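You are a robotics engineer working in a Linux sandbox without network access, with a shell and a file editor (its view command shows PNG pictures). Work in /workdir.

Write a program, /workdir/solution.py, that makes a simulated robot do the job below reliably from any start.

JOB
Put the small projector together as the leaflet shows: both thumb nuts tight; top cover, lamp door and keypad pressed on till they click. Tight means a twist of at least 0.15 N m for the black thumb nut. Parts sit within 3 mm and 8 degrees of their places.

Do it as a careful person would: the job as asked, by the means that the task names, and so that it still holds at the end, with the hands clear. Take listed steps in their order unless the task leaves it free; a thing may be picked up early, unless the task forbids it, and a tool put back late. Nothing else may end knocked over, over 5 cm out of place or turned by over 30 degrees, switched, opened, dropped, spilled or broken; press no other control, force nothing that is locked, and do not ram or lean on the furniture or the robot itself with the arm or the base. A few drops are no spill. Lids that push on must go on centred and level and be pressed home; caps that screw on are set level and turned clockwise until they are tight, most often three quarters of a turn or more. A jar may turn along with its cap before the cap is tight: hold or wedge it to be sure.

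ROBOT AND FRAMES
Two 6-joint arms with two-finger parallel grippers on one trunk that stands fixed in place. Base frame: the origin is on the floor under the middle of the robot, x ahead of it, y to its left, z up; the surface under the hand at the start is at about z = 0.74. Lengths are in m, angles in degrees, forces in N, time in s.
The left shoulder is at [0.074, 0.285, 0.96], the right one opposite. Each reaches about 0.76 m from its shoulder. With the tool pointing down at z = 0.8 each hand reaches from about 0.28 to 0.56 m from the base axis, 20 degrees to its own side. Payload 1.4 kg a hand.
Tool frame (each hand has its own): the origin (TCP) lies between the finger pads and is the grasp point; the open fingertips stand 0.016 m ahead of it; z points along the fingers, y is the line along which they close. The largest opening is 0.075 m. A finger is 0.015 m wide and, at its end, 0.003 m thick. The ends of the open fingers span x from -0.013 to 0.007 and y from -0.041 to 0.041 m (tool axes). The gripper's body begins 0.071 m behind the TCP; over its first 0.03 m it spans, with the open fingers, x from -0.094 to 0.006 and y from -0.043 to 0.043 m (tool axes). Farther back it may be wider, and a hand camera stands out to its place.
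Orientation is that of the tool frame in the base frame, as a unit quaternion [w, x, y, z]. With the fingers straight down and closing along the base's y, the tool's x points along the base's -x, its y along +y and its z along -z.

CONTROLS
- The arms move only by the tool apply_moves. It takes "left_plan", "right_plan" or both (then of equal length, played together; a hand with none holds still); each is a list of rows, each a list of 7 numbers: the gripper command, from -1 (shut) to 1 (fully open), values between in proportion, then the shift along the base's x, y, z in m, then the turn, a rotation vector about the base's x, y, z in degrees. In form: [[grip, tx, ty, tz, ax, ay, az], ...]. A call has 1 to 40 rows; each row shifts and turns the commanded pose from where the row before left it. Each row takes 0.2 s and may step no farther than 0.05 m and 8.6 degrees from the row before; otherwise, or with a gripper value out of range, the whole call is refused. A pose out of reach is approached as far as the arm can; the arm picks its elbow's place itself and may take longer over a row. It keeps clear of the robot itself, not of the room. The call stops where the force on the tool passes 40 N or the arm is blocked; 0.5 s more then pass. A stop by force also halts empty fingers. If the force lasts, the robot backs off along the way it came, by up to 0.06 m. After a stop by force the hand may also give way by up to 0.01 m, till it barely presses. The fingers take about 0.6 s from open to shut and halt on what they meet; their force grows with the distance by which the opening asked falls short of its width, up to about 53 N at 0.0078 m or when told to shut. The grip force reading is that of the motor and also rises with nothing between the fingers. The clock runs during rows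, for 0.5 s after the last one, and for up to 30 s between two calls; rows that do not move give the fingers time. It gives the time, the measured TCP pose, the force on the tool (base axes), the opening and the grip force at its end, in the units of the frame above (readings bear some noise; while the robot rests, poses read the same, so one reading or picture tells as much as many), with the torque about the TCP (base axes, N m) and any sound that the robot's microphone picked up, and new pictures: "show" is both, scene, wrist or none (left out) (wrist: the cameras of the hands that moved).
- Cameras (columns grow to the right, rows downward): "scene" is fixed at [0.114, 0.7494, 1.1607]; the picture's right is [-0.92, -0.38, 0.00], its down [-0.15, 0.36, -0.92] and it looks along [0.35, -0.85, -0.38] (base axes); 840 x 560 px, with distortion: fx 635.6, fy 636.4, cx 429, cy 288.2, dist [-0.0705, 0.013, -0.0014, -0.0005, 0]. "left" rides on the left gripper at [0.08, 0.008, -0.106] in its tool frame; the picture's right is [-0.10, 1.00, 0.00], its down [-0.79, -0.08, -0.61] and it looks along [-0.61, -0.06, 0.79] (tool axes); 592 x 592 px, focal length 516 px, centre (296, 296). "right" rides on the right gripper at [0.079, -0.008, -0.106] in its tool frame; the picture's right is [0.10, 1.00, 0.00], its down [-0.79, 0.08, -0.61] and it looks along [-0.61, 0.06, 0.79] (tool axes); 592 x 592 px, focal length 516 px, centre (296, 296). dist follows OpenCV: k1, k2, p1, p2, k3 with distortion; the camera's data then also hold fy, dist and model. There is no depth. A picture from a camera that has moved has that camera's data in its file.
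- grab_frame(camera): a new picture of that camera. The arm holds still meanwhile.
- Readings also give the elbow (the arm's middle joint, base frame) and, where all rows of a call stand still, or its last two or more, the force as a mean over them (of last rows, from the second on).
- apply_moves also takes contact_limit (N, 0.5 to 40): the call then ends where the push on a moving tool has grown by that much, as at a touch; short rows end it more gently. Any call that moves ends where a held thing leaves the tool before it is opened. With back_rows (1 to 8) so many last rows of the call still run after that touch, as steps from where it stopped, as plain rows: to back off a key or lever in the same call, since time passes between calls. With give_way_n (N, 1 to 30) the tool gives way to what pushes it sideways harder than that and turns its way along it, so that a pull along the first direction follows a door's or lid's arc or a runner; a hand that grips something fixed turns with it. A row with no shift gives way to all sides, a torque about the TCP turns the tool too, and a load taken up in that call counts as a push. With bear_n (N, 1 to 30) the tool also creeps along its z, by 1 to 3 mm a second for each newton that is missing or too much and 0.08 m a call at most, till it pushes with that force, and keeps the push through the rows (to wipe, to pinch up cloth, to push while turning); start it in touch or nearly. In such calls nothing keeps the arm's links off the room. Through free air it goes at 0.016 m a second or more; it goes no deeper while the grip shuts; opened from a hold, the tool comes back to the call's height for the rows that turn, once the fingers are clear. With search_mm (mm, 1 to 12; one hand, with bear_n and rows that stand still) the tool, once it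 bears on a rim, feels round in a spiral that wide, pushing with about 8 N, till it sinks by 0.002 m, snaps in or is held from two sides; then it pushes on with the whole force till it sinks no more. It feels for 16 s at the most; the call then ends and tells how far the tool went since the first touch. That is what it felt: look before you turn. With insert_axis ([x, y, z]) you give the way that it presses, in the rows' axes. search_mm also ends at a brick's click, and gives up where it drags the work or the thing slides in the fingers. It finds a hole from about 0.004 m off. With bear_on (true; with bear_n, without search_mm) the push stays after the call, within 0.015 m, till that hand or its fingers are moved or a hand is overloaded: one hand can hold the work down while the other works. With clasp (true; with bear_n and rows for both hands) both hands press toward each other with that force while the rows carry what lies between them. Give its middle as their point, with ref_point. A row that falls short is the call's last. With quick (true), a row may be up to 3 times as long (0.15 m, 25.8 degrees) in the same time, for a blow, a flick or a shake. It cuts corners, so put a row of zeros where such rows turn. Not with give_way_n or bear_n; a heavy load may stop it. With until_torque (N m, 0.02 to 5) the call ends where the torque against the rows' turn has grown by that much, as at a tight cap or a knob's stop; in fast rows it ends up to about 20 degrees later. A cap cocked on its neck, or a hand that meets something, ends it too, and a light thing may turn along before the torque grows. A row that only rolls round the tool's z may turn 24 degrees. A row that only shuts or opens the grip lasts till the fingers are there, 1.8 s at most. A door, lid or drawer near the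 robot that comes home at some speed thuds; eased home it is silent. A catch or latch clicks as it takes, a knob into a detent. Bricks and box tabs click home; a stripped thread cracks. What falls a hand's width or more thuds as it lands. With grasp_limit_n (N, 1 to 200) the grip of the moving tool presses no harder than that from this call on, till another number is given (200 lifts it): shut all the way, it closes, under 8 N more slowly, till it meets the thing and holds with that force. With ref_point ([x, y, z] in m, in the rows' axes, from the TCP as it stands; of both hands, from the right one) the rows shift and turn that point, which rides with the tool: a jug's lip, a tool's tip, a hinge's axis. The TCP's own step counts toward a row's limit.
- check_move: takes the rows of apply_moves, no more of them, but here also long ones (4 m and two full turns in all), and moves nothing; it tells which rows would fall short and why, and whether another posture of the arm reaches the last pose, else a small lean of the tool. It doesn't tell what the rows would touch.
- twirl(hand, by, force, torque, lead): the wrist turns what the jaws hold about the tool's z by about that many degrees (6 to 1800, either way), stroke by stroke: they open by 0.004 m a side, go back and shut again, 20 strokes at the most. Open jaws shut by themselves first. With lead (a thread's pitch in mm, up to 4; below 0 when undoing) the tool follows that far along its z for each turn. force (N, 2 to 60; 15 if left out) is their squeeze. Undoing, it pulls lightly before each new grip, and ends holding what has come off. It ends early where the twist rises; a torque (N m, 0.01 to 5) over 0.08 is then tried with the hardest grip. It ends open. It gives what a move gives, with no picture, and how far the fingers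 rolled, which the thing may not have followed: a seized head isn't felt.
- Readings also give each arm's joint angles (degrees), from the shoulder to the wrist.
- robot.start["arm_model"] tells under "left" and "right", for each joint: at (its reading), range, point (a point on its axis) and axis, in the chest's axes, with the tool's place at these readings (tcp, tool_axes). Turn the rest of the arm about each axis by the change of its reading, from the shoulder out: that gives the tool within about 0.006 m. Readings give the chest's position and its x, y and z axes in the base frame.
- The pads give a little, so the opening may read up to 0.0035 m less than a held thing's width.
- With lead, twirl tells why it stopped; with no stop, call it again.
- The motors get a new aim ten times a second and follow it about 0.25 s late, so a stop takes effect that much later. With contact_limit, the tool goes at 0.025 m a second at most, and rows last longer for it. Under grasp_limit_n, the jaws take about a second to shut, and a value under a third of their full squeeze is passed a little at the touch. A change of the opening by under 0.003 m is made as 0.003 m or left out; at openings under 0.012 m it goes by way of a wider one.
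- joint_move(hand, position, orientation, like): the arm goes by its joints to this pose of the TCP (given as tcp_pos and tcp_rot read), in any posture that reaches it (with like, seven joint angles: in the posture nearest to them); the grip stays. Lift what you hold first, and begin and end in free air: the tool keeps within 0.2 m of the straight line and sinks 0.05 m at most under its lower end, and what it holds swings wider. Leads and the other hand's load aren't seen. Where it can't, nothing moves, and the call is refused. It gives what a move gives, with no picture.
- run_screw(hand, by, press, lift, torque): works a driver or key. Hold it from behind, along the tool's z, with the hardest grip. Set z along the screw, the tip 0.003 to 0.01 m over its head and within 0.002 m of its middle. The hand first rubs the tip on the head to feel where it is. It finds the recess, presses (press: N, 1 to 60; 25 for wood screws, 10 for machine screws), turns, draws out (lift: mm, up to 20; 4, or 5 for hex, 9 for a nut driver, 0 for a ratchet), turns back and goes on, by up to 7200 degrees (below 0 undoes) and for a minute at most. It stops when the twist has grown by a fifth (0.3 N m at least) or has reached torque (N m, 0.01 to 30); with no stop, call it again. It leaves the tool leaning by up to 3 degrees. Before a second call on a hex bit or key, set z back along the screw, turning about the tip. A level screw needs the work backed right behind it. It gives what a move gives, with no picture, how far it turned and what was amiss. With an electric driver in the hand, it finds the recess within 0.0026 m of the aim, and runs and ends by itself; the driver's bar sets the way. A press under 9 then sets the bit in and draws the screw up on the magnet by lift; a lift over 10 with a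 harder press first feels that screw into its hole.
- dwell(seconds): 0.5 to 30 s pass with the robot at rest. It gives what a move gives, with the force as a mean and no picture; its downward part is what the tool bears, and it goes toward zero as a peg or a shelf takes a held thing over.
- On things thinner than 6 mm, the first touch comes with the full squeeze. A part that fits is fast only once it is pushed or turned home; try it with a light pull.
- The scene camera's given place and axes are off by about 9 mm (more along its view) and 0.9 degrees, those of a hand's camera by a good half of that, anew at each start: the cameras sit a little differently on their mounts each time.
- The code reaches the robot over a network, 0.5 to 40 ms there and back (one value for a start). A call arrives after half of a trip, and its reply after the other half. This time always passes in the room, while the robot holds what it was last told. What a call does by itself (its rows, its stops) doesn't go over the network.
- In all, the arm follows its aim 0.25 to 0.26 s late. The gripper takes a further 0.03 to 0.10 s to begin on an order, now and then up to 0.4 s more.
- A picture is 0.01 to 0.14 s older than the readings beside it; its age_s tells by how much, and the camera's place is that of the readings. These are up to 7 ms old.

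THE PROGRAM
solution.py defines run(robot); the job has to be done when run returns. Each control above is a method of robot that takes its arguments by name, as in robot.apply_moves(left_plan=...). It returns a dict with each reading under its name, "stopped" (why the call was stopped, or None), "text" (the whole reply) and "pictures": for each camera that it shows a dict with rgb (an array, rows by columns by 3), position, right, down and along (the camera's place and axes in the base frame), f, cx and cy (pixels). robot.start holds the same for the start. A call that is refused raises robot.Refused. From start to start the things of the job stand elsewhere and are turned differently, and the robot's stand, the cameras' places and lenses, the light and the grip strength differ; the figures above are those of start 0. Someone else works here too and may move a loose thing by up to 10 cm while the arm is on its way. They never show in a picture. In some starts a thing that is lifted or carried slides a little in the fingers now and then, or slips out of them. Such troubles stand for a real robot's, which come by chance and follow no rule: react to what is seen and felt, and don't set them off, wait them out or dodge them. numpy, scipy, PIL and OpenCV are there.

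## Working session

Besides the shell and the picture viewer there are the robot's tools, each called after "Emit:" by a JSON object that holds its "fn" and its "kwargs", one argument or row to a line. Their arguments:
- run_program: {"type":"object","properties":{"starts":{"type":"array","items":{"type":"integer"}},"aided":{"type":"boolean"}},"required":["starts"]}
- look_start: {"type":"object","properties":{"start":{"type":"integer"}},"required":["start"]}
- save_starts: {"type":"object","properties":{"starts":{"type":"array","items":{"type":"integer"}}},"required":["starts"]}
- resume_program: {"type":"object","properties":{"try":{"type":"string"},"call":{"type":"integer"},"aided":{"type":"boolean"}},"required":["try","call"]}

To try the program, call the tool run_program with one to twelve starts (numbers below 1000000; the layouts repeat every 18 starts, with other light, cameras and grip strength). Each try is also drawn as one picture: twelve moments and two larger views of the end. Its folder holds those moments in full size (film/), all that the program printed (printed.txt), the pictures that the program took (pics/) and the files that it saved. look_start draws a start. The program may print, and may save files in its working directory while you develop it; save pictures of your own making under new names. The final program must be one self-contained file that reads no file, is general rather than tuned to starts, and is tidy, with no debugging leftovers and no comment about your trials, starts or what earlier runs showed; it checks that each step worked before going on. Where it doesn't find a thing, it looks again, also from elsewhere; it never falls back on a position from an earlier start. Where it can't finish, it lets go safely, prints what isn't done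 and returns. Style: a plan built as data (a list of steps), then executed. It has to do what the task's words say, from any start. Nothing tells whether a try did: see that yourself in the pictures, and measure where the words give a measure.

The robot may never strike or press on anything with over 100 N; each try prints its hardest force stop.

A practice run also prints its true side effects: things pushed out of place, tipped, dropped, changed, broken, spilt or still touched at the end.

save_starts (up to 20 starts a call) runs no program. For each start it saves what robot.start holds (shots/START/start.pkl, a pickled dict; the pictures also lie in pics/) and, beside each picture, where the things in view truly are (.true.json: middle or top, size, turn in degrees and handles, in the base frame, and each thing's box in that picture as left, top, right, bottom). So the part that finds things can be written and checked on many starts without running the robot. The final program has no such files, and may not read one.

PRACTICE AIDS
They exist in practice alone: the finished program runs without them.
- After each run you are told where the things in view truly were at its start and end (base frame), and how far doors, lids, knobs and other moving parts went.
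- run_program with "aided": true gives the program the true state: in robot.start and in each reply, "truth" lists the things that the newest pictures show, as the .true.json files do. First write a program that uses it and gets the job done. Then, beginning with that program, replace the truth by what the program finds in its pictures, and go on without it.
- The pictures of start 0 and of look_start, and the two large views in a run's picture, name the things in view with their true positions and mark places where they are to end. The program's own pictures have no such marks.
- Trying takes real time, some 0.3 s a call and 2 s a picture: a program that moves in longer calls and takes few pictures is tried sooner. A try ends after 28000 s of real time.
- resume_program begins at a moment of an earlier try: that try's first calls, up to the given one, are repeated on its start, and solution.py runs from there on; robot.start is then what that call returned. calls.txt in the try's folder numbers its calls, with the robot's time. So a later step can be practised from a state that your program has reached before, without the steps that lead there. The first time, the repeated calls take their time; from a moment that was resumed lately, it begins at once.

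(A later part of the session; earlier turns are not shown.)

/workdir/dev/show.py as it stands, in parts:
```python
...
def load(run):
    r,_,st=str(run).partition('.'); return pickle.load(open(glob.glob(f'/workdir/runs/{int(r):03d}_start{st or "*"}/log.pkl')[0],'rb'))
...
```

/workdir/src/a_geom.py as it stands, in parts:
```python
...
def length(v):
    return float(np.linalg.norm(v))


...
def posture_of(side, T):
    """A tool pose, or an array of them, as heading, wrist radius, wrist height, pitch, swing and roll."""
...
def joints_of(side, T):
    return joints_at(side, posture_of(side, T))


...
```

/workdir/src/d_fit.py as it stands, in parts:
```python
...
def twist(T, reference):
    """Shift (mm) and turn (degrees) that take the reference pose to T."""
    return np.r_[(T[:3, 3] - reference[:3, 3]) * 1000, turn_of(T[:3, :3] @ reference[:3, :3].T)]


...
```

```bash
cd /workdir; cat dev/trace.py dev/dry.py mkr.sh dev/all.py dev/tr.sh dev/lay.py; ls runs | tail -20
```

```text
# ======== development instrumentation
import pickle,time,traceback,os,io,zlib,sys
np.set_printoptions(precision=1,suppress=True,linewidth=200)
DEV=dict(log=[],t=0.0,truth={},verbose=False,t0=time.time(),out=None,brief=[],n=0,step=0)
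def say(*a):
    if DEV['out'] is None: DEV['out']=open('trace.txt','w')
    print(f"{DEV['t']:6.1f}",*a,file=DEV['out'],flush=True)
def extra(o): return {k:v for k,v in o.items() if not k.startswith('stopped in') and not any(k.startswith(p) for p in('left_','right_','chest','truth','pictures','text','time_s')) and 'allow a turn' not in k and 'so far' not in k and v}
class Proxy:
    def __init__(s,r): s._r=r; s.start=r.start; s.Refused=r.Refused
    def __getattr__(s,n):
        f=getattr(s._r,n)
        def call(**k):
            o=f(**k); DEV['t']=o.get('time_s',DEV['t']); DEV['n']+=1
            if n=='grab_frame': DEV['truth']=o.get('truth')
            elif extra(o): say('      !',n,{a:b for a,b in k.items() if 'plan' not in a},extra(o))
            return o
        return call
def wrap_(cls,name,before=None,after=None):
    f=getattr(cls,name)
    def g(self,*a,**k):
        c=before(self,*a,**k) if before else None
        r=f(self,*a,**k)
        if after: after(self,r,c,*a,**k)
        return r
    setattr(cls,name,g)
_obs=Map.observe
def observe_(self,view,thing,slack=None):
    T=thing.T; f=_obs(self,view,thing,slack); d=twist(f.T,T)
    if f.count>=25 and (DEV['verbose'] or not thing.fitted or thing.sort in('nut','cover')): view.__dict__.setdefault('notes',[]).append(f"{thing.name}{'' if slack is None else '~'} {f.share:.2f}/{f.count}"+(f" s{f.surprise:.0f}" if f.surprise>8 else '')+(f" d{length(d[:3]):.1f},{length(d[3:]):.1f}")+('' if f.good else ' REJ'))
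    return f
Map.observe=observe_
def snap(job,arm,view):
    DEV['log'].append(dict(t=DEV['t'],hand=arm.hand,jpg=cv2.imencode('.jpg',np.clip(view.raw,0,255).astype(np.uint8),[1,94])[1],f=view.f,centre=view.centre,cam=view.camera,tool=arm.T,read=view.read,opening=arm.opening,things={t.name:t.T for t in job.world.known()},truth=DEV['truth'],held=arm.held and arm.held.name,parts=sum(t.fitted for t in job.world.known())))
def after_see(job,r,c,arm,*w):
    snap(job,arm,job.view); say(f"    see#{len(DEV['log'])-1}",' | '.join(getattr(job.view,'notes',[])))
wrap_(Scout,'see',after=after_see)
def after_scan(job,r,c,arm):
    snap(job,arm,job.view); say(f"    scan#{len(DEV['log'])-1}",arm.hand,' '.join(f'{t.name}:{t.merit:.1f}' for t in r),'| missing',len(job.missing()))
wrap_(Scout,'scan',after=after_scan)
def note(x): DEV['brief'].append(x)
wrap_(Scout,'find',before=lambda j,t:j.missing() and (say('  FIND',t.name,[m.name for m in j.missing()]),note('F')))
wrap_(Scout,'chart',after=lambda j,r,c,v:(say('  CHART',[t.name for t in j.missing()],{t.name:(*(t.T[:3,3]*1000).round().astype(int).tolist(),round(yaw_of(t.T)),round(lean_of(t.T))) for t in j.world.known()}),note(f'{len(v)}v')))
wrap_(Arm,'settle',before=lambda a,*x,**k:DEV['t'],after=lambda a,r,c,T,*x,**k:say('    settled',a.miss(T),'%.0fs'%(DEV['t']-c)))
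wrap_(Arm,'descend',after=lambda a,r,c,T,*x,**k:say('    descended',a.miss(T)))
wrap_(Arm,'push',after=lambda a,r,c,T:say('    pushed',a.clicked,twist(a.T,T)))
wrap_(Arm,'set_grip',after=lambda a,r,c,o,**k:o==0 and say('    closed %.1f'%(a.opening*1000),a.reply[a.hand+'_grasp_force']))
wrap_(Job,'pick',before=lambda j,a,t,g,s:say('  PICK',t.name,a.hand,'at',s[:2,3]*1000,'tilt %.0f w %.0f'%(tilt_of(s@g.G),g.width*1000)))
wrap_(Job,'set_down',before=lambda j,a,T:(say('  SET',a.held.name,T[:2,3]*1000,round(yaw_of(T))),note('h')))
wrap_(Job,'insert',before=lambda j,a,S:say('  INSERT',a.held.name,a.hand,'tilt %.0f'%tilt_of(S@inv(a.held.local))))
wrap_(Job,'feel_in',after=lambda j,r,c,a,goal,*e:(say('    felt',r,twist(a.T,goal(0)),a.reply[a.hand+'_contact_force'],'z %.1f'%(a.read[2,3]*1000)),r or note('x')))
def after_seated(j,r,c,t,rest):
    S=min(copies(t.sort,rest),key=lambda S:gap_between(t.local,S)[1]); say('    seated' if r else '    NOT SEATED',twist(t.local,S)); r or note('N')
wrap_(Job,'is_seated',after=after_seated)
def after_play(a,r,c,path,*x,**k): DEV.setdefault('moves',[]).append(dict(t=DEV['t'],side=a.side,before=c,aim=a.aim,read=a.read,F=a.reply[a.hand+'_contact_force'],M=a.reply[a.hand+'_wrist_torque'],why=r,held=a.held and a.held.name,opening=a.opening))
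wrap_(Arm,'play',before=lambda a,*x,**k:(a.aim,a.read),after=after_play)
wrap_(Map,'touches',before=lambda w,t,h,S,x:say('    touches',twist(t.T,h.T@S)))
wrap_(Thing,'forget',before=lambda t:t.known and DEV['step'] and (say('  FORGET',t.name),note('g')))
wrap_(Job,'feel_rim',after=lambda j,r,c,*a:say('    rim %.1f'%(r*1000)))
wrap_(Bench,'block',before=lambda b,c:(say('  BLOCK',c.sum()),note('B')))
wrap_(Job,'stir',before=lambda j,a,T,*x:twist(a.T,T)[:3],after=lambda j,r,c,a,T,*x:(say('    stirred',c,'->',twist(a.T,T),a.force),note('s')))
wrap_(Job,'stroke',after=lambda j,r,c,a,at,*x:say('    stroke',round(r[0]),r[1],twist(a.T,at(r[0])),a.force,a.torque,'%.1f'%(a.opening*1000)))
wrap_(Job,'snug_up',after=lambda j,r,c,a,*x:say('    snug',r,a.torque,x[-1]))
def before_recover(j,*a):
    say('  RECOVER',a and a[0] and a[0].name); note('T')
wrap_(Job,'recover',before=before_recover)
_ti=Trouble.__init__
def ti_(s,*a): _ti(s,*a); say('  TROUBLE',*a)
Trouble.__init__=ti_
SHARED={**{id(k):('kind',n) for n,k in KINDS.items()},**{id(k.shape):('shape',n) for n,k in KINDS.items()}}
class Pk(pickle.Pickler):
    def persistent_id(s,o):
        if isinstance(o,Proxy): return ('robot',0)
        if isinstance(o,type) and globals().get(o.__name__) is o and o is not Rotation: return ('cls',o.__name__)
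        return SHARED.get(id(o))
def dump(job,i):
    j=copy.copy(job); j.view=None; j.lookouts={a:l.view for a,l in job.lookouts.items()}; j.bench=copy.copy(job.bench); j.bench.points=j.bench.ground=None
    c=job.world['case']; sh,c.shape=c.shape,None; b=io.BytesIO(); Pk(b).dump(j); c.shape=sh
    pickle.dump(dict(step=i,t=DEV['t'],job=zlib.compress(b.getvalue())),open(f'state{i}.pkl','wb'))
def restore(robot,blob):
    d=pickle.loads(blob)
    class Up(pickle.Unpickler):
        def persistent_load(s,p): return robot if p[0]=='robot' else globals()[p[1]] if p[0]=='cls' else KINDS[p[1]] if p[0]=='kind' else KINDS[p[1]].shape
    j=Up(io.BytesIO(zlib.decompress(d['job']))).load(); b=j.bench; DEV['t']=d['t']
    b.points=b.CORNER+np.moveaxis(np.indices(b.SIZE),0,-1)*b.CELL; b.ground=np.dstack([b.points,np.full(b.SIZE,BENCH)]).reshape(-1,3)
    j.lookouts={a:Lookouts(a,v,b.places) for a,v in j.lookouts.items()}
    j.world['case'].shape=Shape(case_solids(min(12,sum(t.fitted for t in j.world.known()))))
    return j,d['step']
def save_logs():
    pickle.dump(DEV['log'],open('log.pkl','wb')); pickle.dump(DEV.get('moves'),open('moves.pkl','wb'))
_carry=carry_out
def carry_out(job,step):
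    i=PLAN.index(step) if step in PLAN else 99
    if i>DEV.get('stop',99) and i<99: return 'stopped for the test'
    say('STEP',i,step.words,'call',DEV['n']); DEV['step']=i; note(f' {i}:')
    if 0<i<99: dump(job,i)
    return _carry(job,step)
_run=run
def run(robot):
    global Job
    robot=Proxy(robot)
    try:
        if 'BLOB' in globals():
            job,first=restore(robot,BLOB)
            if 'patch' in globals(): patch(job)
            for step in PLAN[first:]:
                why=carry_out(job,step)
                if why: print('FAILED',step.words,why); break
            carry_out(job,LAST_STEP)
        else: _run(robot)
    except Exception: traceback.print_exc(file=sys.stdout); say(traceback.format_exc())
    finally:
        save_logs(); import re; print(re.sub(r' \d+:(?= |$)','',''.join(DEV['brief'])),'| step',DEV['step'],'real %.0f cpu %.0f'%(time.time()-DEV['t0'],time.process_time()))
# planner only: all layouts, perfect execution
exec(open('dev/lay.py').read().split("if __name__")[0])
class FA:
    def __init__(s,h,w): s.hand=h; s.side=SIDES[h]; s.eye=w.eyes[h]
class FJ: pass
def make(s):
    j=FJ(); m=pose([.08,0,-.106],np.array([[0,1,0],[-.79,0,-.61],[-.61,0,.79]]).T); m=pose(m[:3,3],turn(turn_of(m)))
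    j.world=w=Map({h:m for h in SIDES}); j.arms={h:FA(h,w) for h in SIDES}; j.bench=Bench()
    tr=layout(s); P=true_poses(tr)
    for t in tr:
        if t['name']=='exhaust fan' and t['tilt']>45: P['fan']=flat(*t['centre'],t['yaw'])@pose((0,0,0),rx(90))@flat(0,0,-.025)
    for n,T in P.items(): w.put(w[n],T,np.ones(6))
    near=min(P['holder'][0,3]-.075,min(carry(T,w[n].shape.corners)[:,0].min() for n,T in P.items())-.01); g=j.bench.points
    j.bench.bare[(g[...,0]>near)&(g[...,0]<near+.42)&(np.abs(g[...,1])<.7)]=1
    for n,y in(('keypad',0.1),('door',0.35)):
        room=j.bench.room([(t.shape,t.T) for t in w.known()]); d=np.hypot(g[...,0]-near-.05,g[...,1]-y)+9*(room<.05); p=g[np.unravel_index(d.argmin(),d.shape)]
        w.put(w[n],flat(*p,BENCH,37*s),np.ones(6))
    return j
def move(j,t,goals,final,reserved=()):
    out=''
    for hop in range(4):
        r=Route(j,t,goals,final,reserved); arm,g,start,c=r.first_grip()
        if arm is None: return out+' FAIL'
        T,isgoal,c2=r.destination(arm,g); out+=f' {arm.hand[0]}{tilt_of(start@g.G):.0f}' + (f'({c:.1f})' if hop==0 else '')
        j.world.put(t,T,np.ones(6))
        if isgoal or reserved: return out
    return out+' LOOP'
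for s in map(int,sys.argv[1:]):
    t0=time.time(); j=make(s); w=j.world; case=w['case']; T=best_case_place(j)
    print('==',s,'case',case.T[:2,3],round(yaw_of(case.T)),'->',T[:2,3],round(yaw_of(T)),'%.1fs'%(time.time()-t0)); out=[]
    if gap_between(T,case.T)[0]>1e-6:
        for t in w.known(case):
            if in_the_way(t,T): out.append('*'+t.name+move(j,t,copies(t.sort,T@SEATS[t.name].in_case),lambda a,P:seat_cost(a,t.sort,P),seated_scene(T,t.name)))
        out.append('case'+move(j,case,T[None],bench_cost))
    for n,seat in SEATS.items():
        t=w[n]; out.append(n+move(j,t,copies(t.sort,case.T@seat.in_case),lambda a,P:seat_cost(a,t.sort,P))); w.put(t,case.T@seat.in_case,np.ones(6),case); t.fitted=True
    print('  ',' | '.join(out),'%.1fs'%(time.time()-t0),flush=True)
#!/bin/sh
# mkr.sh run state files... : build with an embedded state; prints the call to resume from
cd /workdir; R=$(ls -d runs/$(printf %03d $1)_*); S=$R/state$2.pkl; shift; shift
python - $S $R <<'P'
import sys,base64,zlib,pickle
b=open(sys.argv[1],'rb').read(); t=pickle.loads(b)['t']
open('/tmp/blob.py','w').write(f"\nimport base64,zlib\nBLOB=zlib.decompress(base64.b64decode({base64.b64encode(zlib.compress(b))!r}))\n")
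L=[l.split() for l in open(sys.argv[2]+'/calls.txt')]; print(sys.argv[2],'t',t,[l for l in L if abs(float(l[1])-t)<0.7])
P
./mk.sh /tmp/blob.py "$@"
import glob
for f in sorted(glob.glob('/workdir/src/*.py'))+['/workdir/dev/vis.py']: exec(compile(open(f).read(),f,'exec'))
def quat_R(q): return Rotation.from_quat([q[1],q[2],q[3],q[0]]).as_matrix()
#!/bin/sh
# tr.sh run start from to [width]: trace lines between two times
awk -v a=$3 -v b=$4 '$1+0>=a && $1+0<=b' /workdir/runs/$(printf %03d $1)_start$2/trace.txt | sed 's/the commanded pose is now the measured one//; s/(the readings are from after the stop)//' | cut -c1-${5:-170}
exec(open('dev/all.py').read()); exec(open('dev/aid.py').read())
import json
def layout(s):
    tr={}
    for c in ('scene','left','right'):
        for t in json.load(open(f'shots/{s}/pics/000_{c}.true.json'))['things']: tr[(t['name'],tuple(t['centre']))]=t
    return list(tr.values())
if __name__=='__main__':
    ims=[]
    for s in range(18):
        k=330; im=np.full((int(.72*k),int(1.4*k),3),255,np.uint8)
        px=lambda p:(int((0.7-p[1])*k),int((0.86-p[0])*k))
        for side in(1,-1):
            for r,c in((.49,(0,160,0)),(.57,(0,200,200)),(.675,(0,0,255))): cv2.circle(im,px((.06,.3*side)),int(r*k),c,1,cv2.LINE_AA)
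        for n,T in true_poses(layout(s)).items():
            sh=KINDS[n.split()[0]].shape
            hull=cv2.convexHull(np.array([px(p) for p in carry(T,sh.corners)]))
            cv2.fillConvexPoly(im,hull,{'case':(120,120,120),'cover':(220,200,200),'holder':(200,220,200)}.get(n,(200,100,0))) if n!='holder' else cv2.polylines(im,[hull],True,(0,0,0))
            cv2.putText(im,n[:2],px(T[:3,3]),0,.35,(0,0,0))
        cv2.rectangle(im,(0,0),im.shape[1::-1],(0,0,0)); ims.append(im)
    sheet('v/lay.png',ims,4,list(range(18)))
018_start10
019_start0
019_start6
020_start1
020_start13
020_start14
020_start16
020_start3
020_start6
020_start8
020_start9
021_start0
021_start10
021_start2
021_start5
022_start5
023_start1
023_start3
023_start4
023_start6
```

```bash
cd /workdir; cat src/e_map.py | sed -n 1,311p
```

```text
# ------------------------------- where things are, and how the arms are misread

TWO_FACED = ("fan", "cover", "case")
LARGE = ("case", "cover", "holder")
HALF_TURN = flat(0, 0, 0, 180)


def lever(T, point):
    """Turns a twist about a pose's origin into the same twist about another point."""
    x, y, z = np.radians(point - T[:3, 3]) * 1000
    M = np.eye(6)
    M[:3, 3:] = [[0, z, -y], [-z, 0, x], [y, -x, 0]]
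    return M


def axes_of(T):
    return np.kron(np.eye(2), T[:3, :3])


def scene_of(things):
    return [(thing.shape, thing.T) for thing in things]


class Thing:
    """One thing of the job. It stands on the bench, or rides with a hand or another thing."""

    def __init__(self, name, kind, slot):
        self.name, self.kind, self.slot, self.shape = name, KINDS[kind], slot, KINDS[kind].shape
        self.sort, self.parent, self.local, self.last, self.fitted = kind, None, None, None, False
        self.merit, self.facing, self.grounded, self.fast = 0.0, 0.0, True, False
        self.looks, self.hops, self.searches, self.sightings = self.shape, 0, 0, 0

    @property
    def T(self):
        if self.local is None:
            raise Lost(self)
        return self.local if self.parent is None else self.parent.T @ self.local

    @property
    def known(self):
        return self.local is not None and (not isinstance(self.parent, Thing) or self.parent.known)

    @property
    def certain(self):
        """Whether it is known, and also which way round it stands."""
        return self.known and (self.sort not in TWO_FACED or self.facing > 0.25)

    @property
    def middle(self):
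        return carry(self.T, self.kind.middle)

    def forget(self):
        if self.known:
            self.last, self.searches, self.sightings = self.middle, 0, 0
        self.parent, self.local, self.fitted, self.fast, self.merit, self.facing = None, None, False, False, 0.0, 0.0

    def rides_with(self, other):
        return self.parent is other or isinstance(self.parent, Thing) and self.parent.rides_with(other)

    def slopes(self, size):
        """How the pose follows the map's numbers."""
        H = np.zeros((6, size))
        if self.parent is not None:
            H = lever(self.parent.T, self.T[:3, 3]) @ self.parent.slopes(size)
        H[:, self.slot] = np.eye(6) if self.parent is None else axes_of(self.parent.T)
        return H

    def correct(self, by):
        self.local = twisted(self.local, by)


class Calibration:
    """Takes an arm's readings to the true poses of its camera and its fingers.

    The numbers are: six joint offsets, the wrist's sag, the shoulder's shift and tilt, the twist of
    the camera's mount, and a further twist that holds only near the present pose."""

    SPREADS = np.r_[2, 2, 2, 3.5, 2, 2, 1.0, 6, 6, 6, 0.4, 0.4, 5, 5, 5, 0.4, 0.4, 0.4, 0.9, 0.9, 0.9, 0.15, 0.15, 0.15]

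    def __init__(self, side, mount, slot):
        self.side, self.mount, self.slot = side, mount, slot
        self.numbers = np.zeros(len(self.SPREADS))
        self.fingers = inv(mount)
        self.read = self.viewed = self.cached = None

    def camera(self, read, numbers=None):
        x = self.numbers if numbers is None else numbers
        q = joints_of(self.side, read)
        true = q + x[:6]
        true[3] += x[6] * np.hypot(read[0, 2], read[1, 2])
        root = pose(shoulder(self.side))
        base = twisted(root, np.r_[x[7:12], 0]) @ inv(root)
        mount = self.mount @ twisted(np.eye(4), x[12:18] + x[18:])
        return base @ tool_of(self.side, true) @ inv(tool_of(self.side, q)) @ read @ mount

    def reading_for(self, T):
        """The pose that the arm reads when its fingers truly are at T."""
        read = T
        for _ in range(3):
            read = read @ inv(self.camera(read) @ self.fingers) @ T
            read = pose(read[:3, 3], turn(turn_of(read)))
        return read

    def set_reading(self, read):
        self.read, self.cached = read, None
        self.T = self.camera(read) @ self.fingers

    def slopes(self, size):
        if self.cached is None:
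            steps = np.eye(len(self.numbers)) * 0.01
            moved = [self.camera(self.read, self.numbers + step) @ self.fingers for step in steps]
            self.cached = np.array([twist(T, self.T) for T in moved]).T / 0.01
        H = np.zeros((6, size))
        H[:, self.slot] = self.cached
        return H

    def correct(self, by):
        self.numbers = self.numbers + by
        self.T = self.camera(self.read) @ self.fingers


class Map:
    """A Kalman filter over the poses of all things and the calibrations of both arms."""

    def __init__(self, mounts):
        count = len(Calibration.SPREADS)
        self.eyes = {hand: Calibration(SIDES[hand], mount, slice(k * count, (k + 1) * count))
                     for k, (hand, mount) in enumerate(mounts.items())}
        names = [(name, name) for name in KINDS if name not in ("spacer", "nut")]
        names += [(f"{kind} {k}", kind) for kind in ("spacer", "nut") for k in (1, 2)]
        self.things = {name: Thing(name, kind, slice(2 * count + 6 * k, 2 * count + 6 * k + 6))
                       for k, (name, kind) in enumerate(names)}
        self.P = np.diag(np.r_[Calibration.SPREADS, Calibration.SPREADS, np.ones(6 * len(names) + 6)] ** 2)

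    def __getitem__(self, name):
        return self.things[name]

    def known(self, *without):
        return [t for t in self.things.values() if t.known and t not in without]

    def loose(self):
        """The things that stand on the bench by themselves, or have yet to be found there."""
        return [t for t in self.things.values() if t.parent is None and t.sort != "leaflet"]

    def put(self, thing, T, spreads, parent=None):
        """Sets a thing's pose anew, with spreads along and about its parent's axes."""
        thing.parent, thing.local = parent, T if parent is None else inv(parent.T) @ T
        self.P[thing.slot], self.P[:, thing.slot] = 0, 0
        self.loosen(thing, np.maximum(spreads, 0.1))

    def trial(self, model, T, spreads):
        """A thing that is only supposed, and looks like the model, to be tried against a picture."""
        thing = Thing(model.name, model.sort, slice(len(self.P) - 6, len(self.P)))
        thing.shape = thing.looks = model.looks
        self.put(thing, T, spreads)
        return thing

    def whole(self, thing):
        """The solids of a thing and of all that rides on it."""
        riders = [t for t in self.things.values() if t.parent is thing]
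        return thing.shape.solids + [solid.moved(t.local) for t in riders for solid in self.whole(t)]

    def put_turned(self, thing, T):
        """Gives a thing another of the poses in which it looks the same."""
        thing.local = thing.local @ inv(thing.T) @ T

    def loosen(self, thing, spreads):
        self.P[thing.slot, thing.slot] += np.diag(np.asarray(spreads, float) ** 2)

    def attend(self, view):
        """Makes a view the present one of its camera; what held only near the last one fades."""
        eye = view.eye
        eye.set_reading(view.read)
        if eye.viewed is not None:
            distance, angle = gap_between(eye.viewed, view.read)
            kept = 0.9 * np.exp(-distance / 0.1 - angle / 40)
            part = np.arange(eye.slot.stop - 6, eye.slot.stop)
            self.P[part] *= kept
            self.P[:, part] *= kept
            self.P[part, part] += (1 - kept ** 2) * Calibration.SPREADS[-6:] ** 2
            eye.correct(np.r_[np.zeros(len(eye.numbers) - 6), (kept - 1) * eye.numbers[-6:]])
        eye.viewed = view.read
        self.aim(view)

    def aim(self, view):
        view.camera = view.eye.T @ inv(view.eye.fingers)
        view.fingers = [(view.mask, view.eye.T)]

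    def in_sight(self, view):
        """The things that may show in a view."""
        shown = []
        for thing in self.known():
            x, y, z = carry(inv(view.camera), thing.middle)
            if max(abs(x), abs(y)) < 0.6 * z + 0.6 * length(thing.kind.size):
                shown.append(thing)
        return shown

    def others(self, view, thing):
        return scene_of(other for other in self.in_sight(view) if other is not thing)

    def doubt(self, view, thing):
        """Slopes and covariance of a thing's pose as the view's camera would see it."""
        size = len(self.P)
        H = thing.slopes(size) - lever(view.eye.T, thing.T[:3, 3]) @ view.eye.slopes(size)
        return H, H @ self.P @ H.T + np.eye(6) * 0.03 ** 2

    def reach(self, view, thing, S):
        """How many pixels from where it is expected a thing with this covariance may show."""
        distance = max(0.1, length(thing.middle - view.camera[:3, 3]))
        spread = np.sqrt(np.diag(S)[:3].max()) / 1000 + np.radians(np.sqrt(np.diag(S)[3:].max())) * length(thing.kind.size) / 3
        return int(np.clip(3 * spread / distance * view.f, 7, 70))

    def is_sharp(self, view, thing):
        """Whether it is known to within a few pixels where a thing shows."""
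        return self.reach(view, thing, self.doubt(view, thing)[1]) < 24

    def match(self, view, thing, start=None, slack=None, others=None):
        """Fits a thing to the picture, as far from where it is expected as the doubt allows."""
        H, S = self.doubt(view, thing)
        if slack is not None:
            S = S + (H[:, thing.slot] * np.square(slack)) @ H[:, thing.slot].T
        reach = self.reach(view, thing, S) if start is None else 14
        others = self.others(view, thing) if others is None else others
        fit = fit_pose(view, thing.shape, thing.T if start is None else start, np.linalg.inv(S), others, reach, thing.T)
        if reach > 20:
            fit = fit_pose(view, thing.shape, fit.T, np.linalg.inv(S), others, 10, thing.T)
        change = twist(fit.T, thing.T)
        fit.surprise, fit.doubt = float(change @ np.linalg.solve(S, change)), S
        return fit

    def learn(self, view, thing, fit):
        """Takes a fit into the map."""
        H, S = self.doubt(view, thing)
        pull = (fit.information + np.linalg.inv(fit.doubt)) @ twist(fit.T, thing.T)
        gain = self.P @ H.T @ np.linalg.inv(np.eye(6) + fit.information @ S)
        change = gain @ pull
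        self.P -= gain @ fit.information @ H @ self.P
        self.P = (self.P + self.P.T) / 2
        self.correct(change)
        self.aim(view)
        thing.sightings += 1
        if thing.sort in TWO_FACED and thing.parent is None and thing.facing < 1.5:
            others = scene_of(t for t in self.in_sight(view) if t is not thing and not t.rides_with(thing))
            thing.facing += preference(view, thing.looks, thing.T, thing.T @ HALF_TURN, others)
            if thing.facing < 0:
                self.put_turned(thing, thing.T @ HALF_TURN)
                thing.facing *= -1

    def measure(self, H, off, noise):
        """Learns that what the slopes H tell of, and what now is off by so much, is zero but for some noise."""
        gain = self.P @ H.T @ np.linalg.inv(H @ self.P @ H.T + np.diag(np.square(noise)))
        self.P -= gain @ H @ self.P
        self.correct(-gain @ off)

    def resting(self, kind, T):
        """The pose near T in which a thing rests flat on the bench, or on the holder."""
        rest, holder = at_rest(kind, T), self["holder"]
        on_holder = holder.known and np.all(np.abs(carry(inv(holder.T), rest[:3, 3]))[:2] < holder.shape.high[:2])
        return raised(rest, FLOOR / 1000 * (on_holder and kind not in LARGE))

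    def ground(self, thing):
        """Learns that a thing rests flat on the bench or on the holder, unless it stands across the holder's edge."""
        holder, corners, level = self["holder"], carry(thing.T, thing.shape.corners), BENCH
        if thing is not holder:
            feet = carry(inv(holder.T), corners[corners[:, 2] < corners[:, 2].min() + 0.0085])
            beyond = (np.abs(feet[:, :2]) - holder.shape.high[:2]).max(1)
            if beyond.min() < 0.002 and beyond.max() > -0.002:
                return
            level += FLOOR / 1000 * (beyond.max() < 0)
        axis = max([*thing.T[:3, :3].T, *-thing.T[:3, :3].T], key=lambda axis: axis[2])
        lean = np.degrees(np.cross((0, 0, 1), axis))
        foot = thing.T[2, 3] + ((corners - thing.T[:3, 3]) @ axis).min() * (lean_of(thing.T) > 45)
        self.measure(thing.slopes(len(self.P))[2:5], np.r_[(foot - level) * 1000, lean[:2]], (0.25, 0.2, 0.2))

    def correct(self, change):
        for item in [*self.eyes.values(), *self.known()]:
            item.correct(change[item.slot])

    def touches(self, thing, host, S, within):
        """Learns that a thing is as high as the pose S on its host, if it was taken to be within so many mm of that."""
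        H = thing.slopes(len(self.P)) - lever(host.T, thing.T[:3, 3]) @ host.slopes(len(self.P))
        off = twist(thing.T, host.T @ S)
        if abs(off[2]) < within:
            self.measure(H[2:3], off[2:3], [0.4])

    def flex(self, eye):
        """Allows for the give of an arm that bears on something."""
        part = np.arange(eye.slot.stop - 6, eye.slot.stop - 3)
        self.P[part, part] += 1.5 ** 2

    def observe(self, view, thing, slack=None):
        """Looks for a thing where it should be, or within some slack of that, and learns from it if it is there."""
        fit = self.match(view, thing, slack=slack)
        due = (0.5 if slack is None else 0.6) - 0.08 * (thing.parent is not None)
        fit.good = fit.count >= 25 and fit.surprise < 35 and fit.share >= due - 0.15
        if fit.good and fit.share < due:
            fit.good = resemblance(view, thing.shape, fit.T, self.others(view, thing))[0] > 0.5
        if fit.good:
            if slack is not None:
                self.loosen(thing, slack)
            self.learn(view, thing, fit)
        return fit

    def has_gone(self, view, thing, fit):
        """Whether a picture shows bare bench where a loose thing should stand."""
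        if thing.parent is not None or thing.sort == "leaflet" or fit.count < 60 or fit.share > 0.45:
            return False
        place = view.cover([(thing.shape, thing.T)]) & ~view.hidden & ~view.cover(self.others(view, thing), 3)
        return np.sum(view.bare[place] > 0.5) > 100 + place.sum() * (0.2 if thing.sort in LARGE else 0.5)
```

```bash
cd /workdir; cat > dev/mv.py <<'E'
exec(open('dev/all.py').read())
import pickle,glob
np.set_printoptions(precision=1,suppress=True,linewidth=200)
R=[]
for f in glob.glob('runs/02[13]_*/moves.pkl'):
    for m in pickle.load(open(f,'rb')):
        q=joints_of(m['side'],m['read']); p=posture_of(m['side'],m['read'])
        R.append((np.hypot(p[1],p[2]),length(m['F']),m['held'] in('case','cover'),bool(m['why']),*twist(m['aim'],m['read'])))
R=np.array(R)
for a,b in zip([0,.4,.45,.48,.495,.505,.51],[.4,.45,.48,.495,.505,.51,.52]):
  for big in(0,1):
    s=R[(R[:,0]>=a)&(R[:,0]<b)&(R[:,2]==big)]
    if len(s): print(a,b,big,len(s),'F',np.percentile(s[:,1],[50,90,100]),'stops',s[:,3].sum(),'lag med',np.median(s[:,4:],0),'p90',np.percentile(np.abs(s[:,4:]),90,0))
E
python dev/mv.py; grep -n "def stances" -A22 src/e_find.py
```

```text
0 0.4 0 608 F [ 1.8  5.2 18. ] stops 6.0 lag med [-0.8 -0.3 -0.1  0.   0.1  0. ] p90 [4.5 3.7 7.2 0.6 1.1 0.5]
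0 0.4 1 20 F [3.3 5.1 9.4] stops 0.0 lag med [ 7.7  2.2  5.   0.  -1.7  0.1] p90 [8.  3.8 6.9 1.1 2.  1.4]
0.4 0.45 0 1081 F [ 2.4  7.6 34.1] stops 10.0 lag med [-0.2 -0.3 -0.8 -0.   0.1 -0. ] p90 [12.4  6.9 19.3  1.4  3.   0.6]
0.4 0.45 1 44 F [3.8 7.7 8.4] stops 0.0 lag med [ 4.  -1.   3.  -1.1 -0.9  0.1] p90 [11.1  6.1 12.5  2.   2.3  1. ]
0.45 0.48 0 1055 F [ 2.8  8.2 21.6] stops 2.0 lag med [-0.  -0.1 -1.2  0.1  0.2 -0. ] p90 [4.7 3.9 8.8 0.7 1.2 0.4]
0.45 0.48 1 47 F [ 3.   7.  10.2] stops 0.0 lag med [ 5.1  0.7  5.1 -0.3 -1.3 -0.1] p90 [ 8.8  4.4 10.5  1.5  2.4  0.4]
0.48 0.495 0 273 F [ 3.3  9.1 11.4] stops 0.0 lag med [ 0.2  0.1 -0.7  0.1  0.1  0. ] p90 [3.2 2.6 6.9 0.6 0.7 0.4]
0.48 0.495 1 16 F [ 3.1  9.9 13.1] stops 1.0 lag med [0.8 0.4 5.8 0.3 0.  0.1] p90 [ 6.6  4.3 20.   1.4  2.1  0.4]
0.495 0.505 0 65 F [ 3.5 10.6 14.3] stops 0.0 lag med [ 1.1 -0.4  0.1 -0.  -0.1  0. ] p90 [2.7 3.5 8.4 0.9 0.8 0.4]
0.495 0.505 1 7 F [4.4 7.6 8.6] stops 0.0 lag med [ 1.8 -4.2  6.9 -1.2 -0.1  0.5] p90 [ 4.1  4.6 18.9  1.2  1.6  0.5]
0.505 0.51 0 22 F [ 3.4 11.9 12.6] stops 1.0 lag med [ 0.7 -0.1  1.5  0.2 -0.1 -0. ] p90 [2.1 1.  3.9 0.3 0.4 0.2]
0.505 0.51 1 9 F [2.5 7.3 8.2] stops 9.0 lag med [0. 0. 0. 0. 0. 0.] p90 [0. 0. 0. 0. 0. 0.]
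0.51 0.52 0 4 F [ 5.7  9.2 10.2] stops 0.0 lag med [-0.1 -2.3  2.  -0.2  0.1  0.2] p90 [4.1 4.9 6.4 1.4 1.  0.4]
0.51 0.52 1 10 F [ 3.9 11.2 11.3] stops 8.0 lag med [0. 0. 0. 0. 0. 0.] p90 [2.3 0.2 0.6 0.  0.3 0.1]
10:def stances(kind):
11-    """The poses in which a thing may rest with its middle over the origin, upright first."""
12-    poses = []
13-    for angle in (0, *LYING.get(kind, ())):
14-        corners = KINDS[kind].shape.corners @ rx(angle).T
15-        middle = (corners.min(0) + corners.max(0)) / 2
16-        poses.append(pose((-middle[0], -middle[1], -corners[:, 2].min() * bool(angle)), rx(angle)))
17-    return poses
18-
19-
20-def at_rest(kind, T):
21-    """The pose near T in which a thing rests flat on the bench."""
22-    rest = max(stances(kind), key=lambda rest: rest[2, :3] @ T[2, :3])
23-    moved = T @ inv(rest)
24-    return flat(*moved[:2, 3], BENCH, yaw_of(moved)) @ rest
25-
26-
27-def shades(rgb):
28-    """Colours as a brightness, two tints, and the leeway of the tints."""
29-    r, g, b = np.moveaxis(rgb, -1, 0)
30-    light = (r + g + b) / 3
31-    red, blue = (r - g) / (light + 40), (b - g) / (light + 40)
32-    return np.array([np.log(light + 40), red, blue, 0.085 + 0.35 * np.maximum(np.abs(red), np.abs(blue))])
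```

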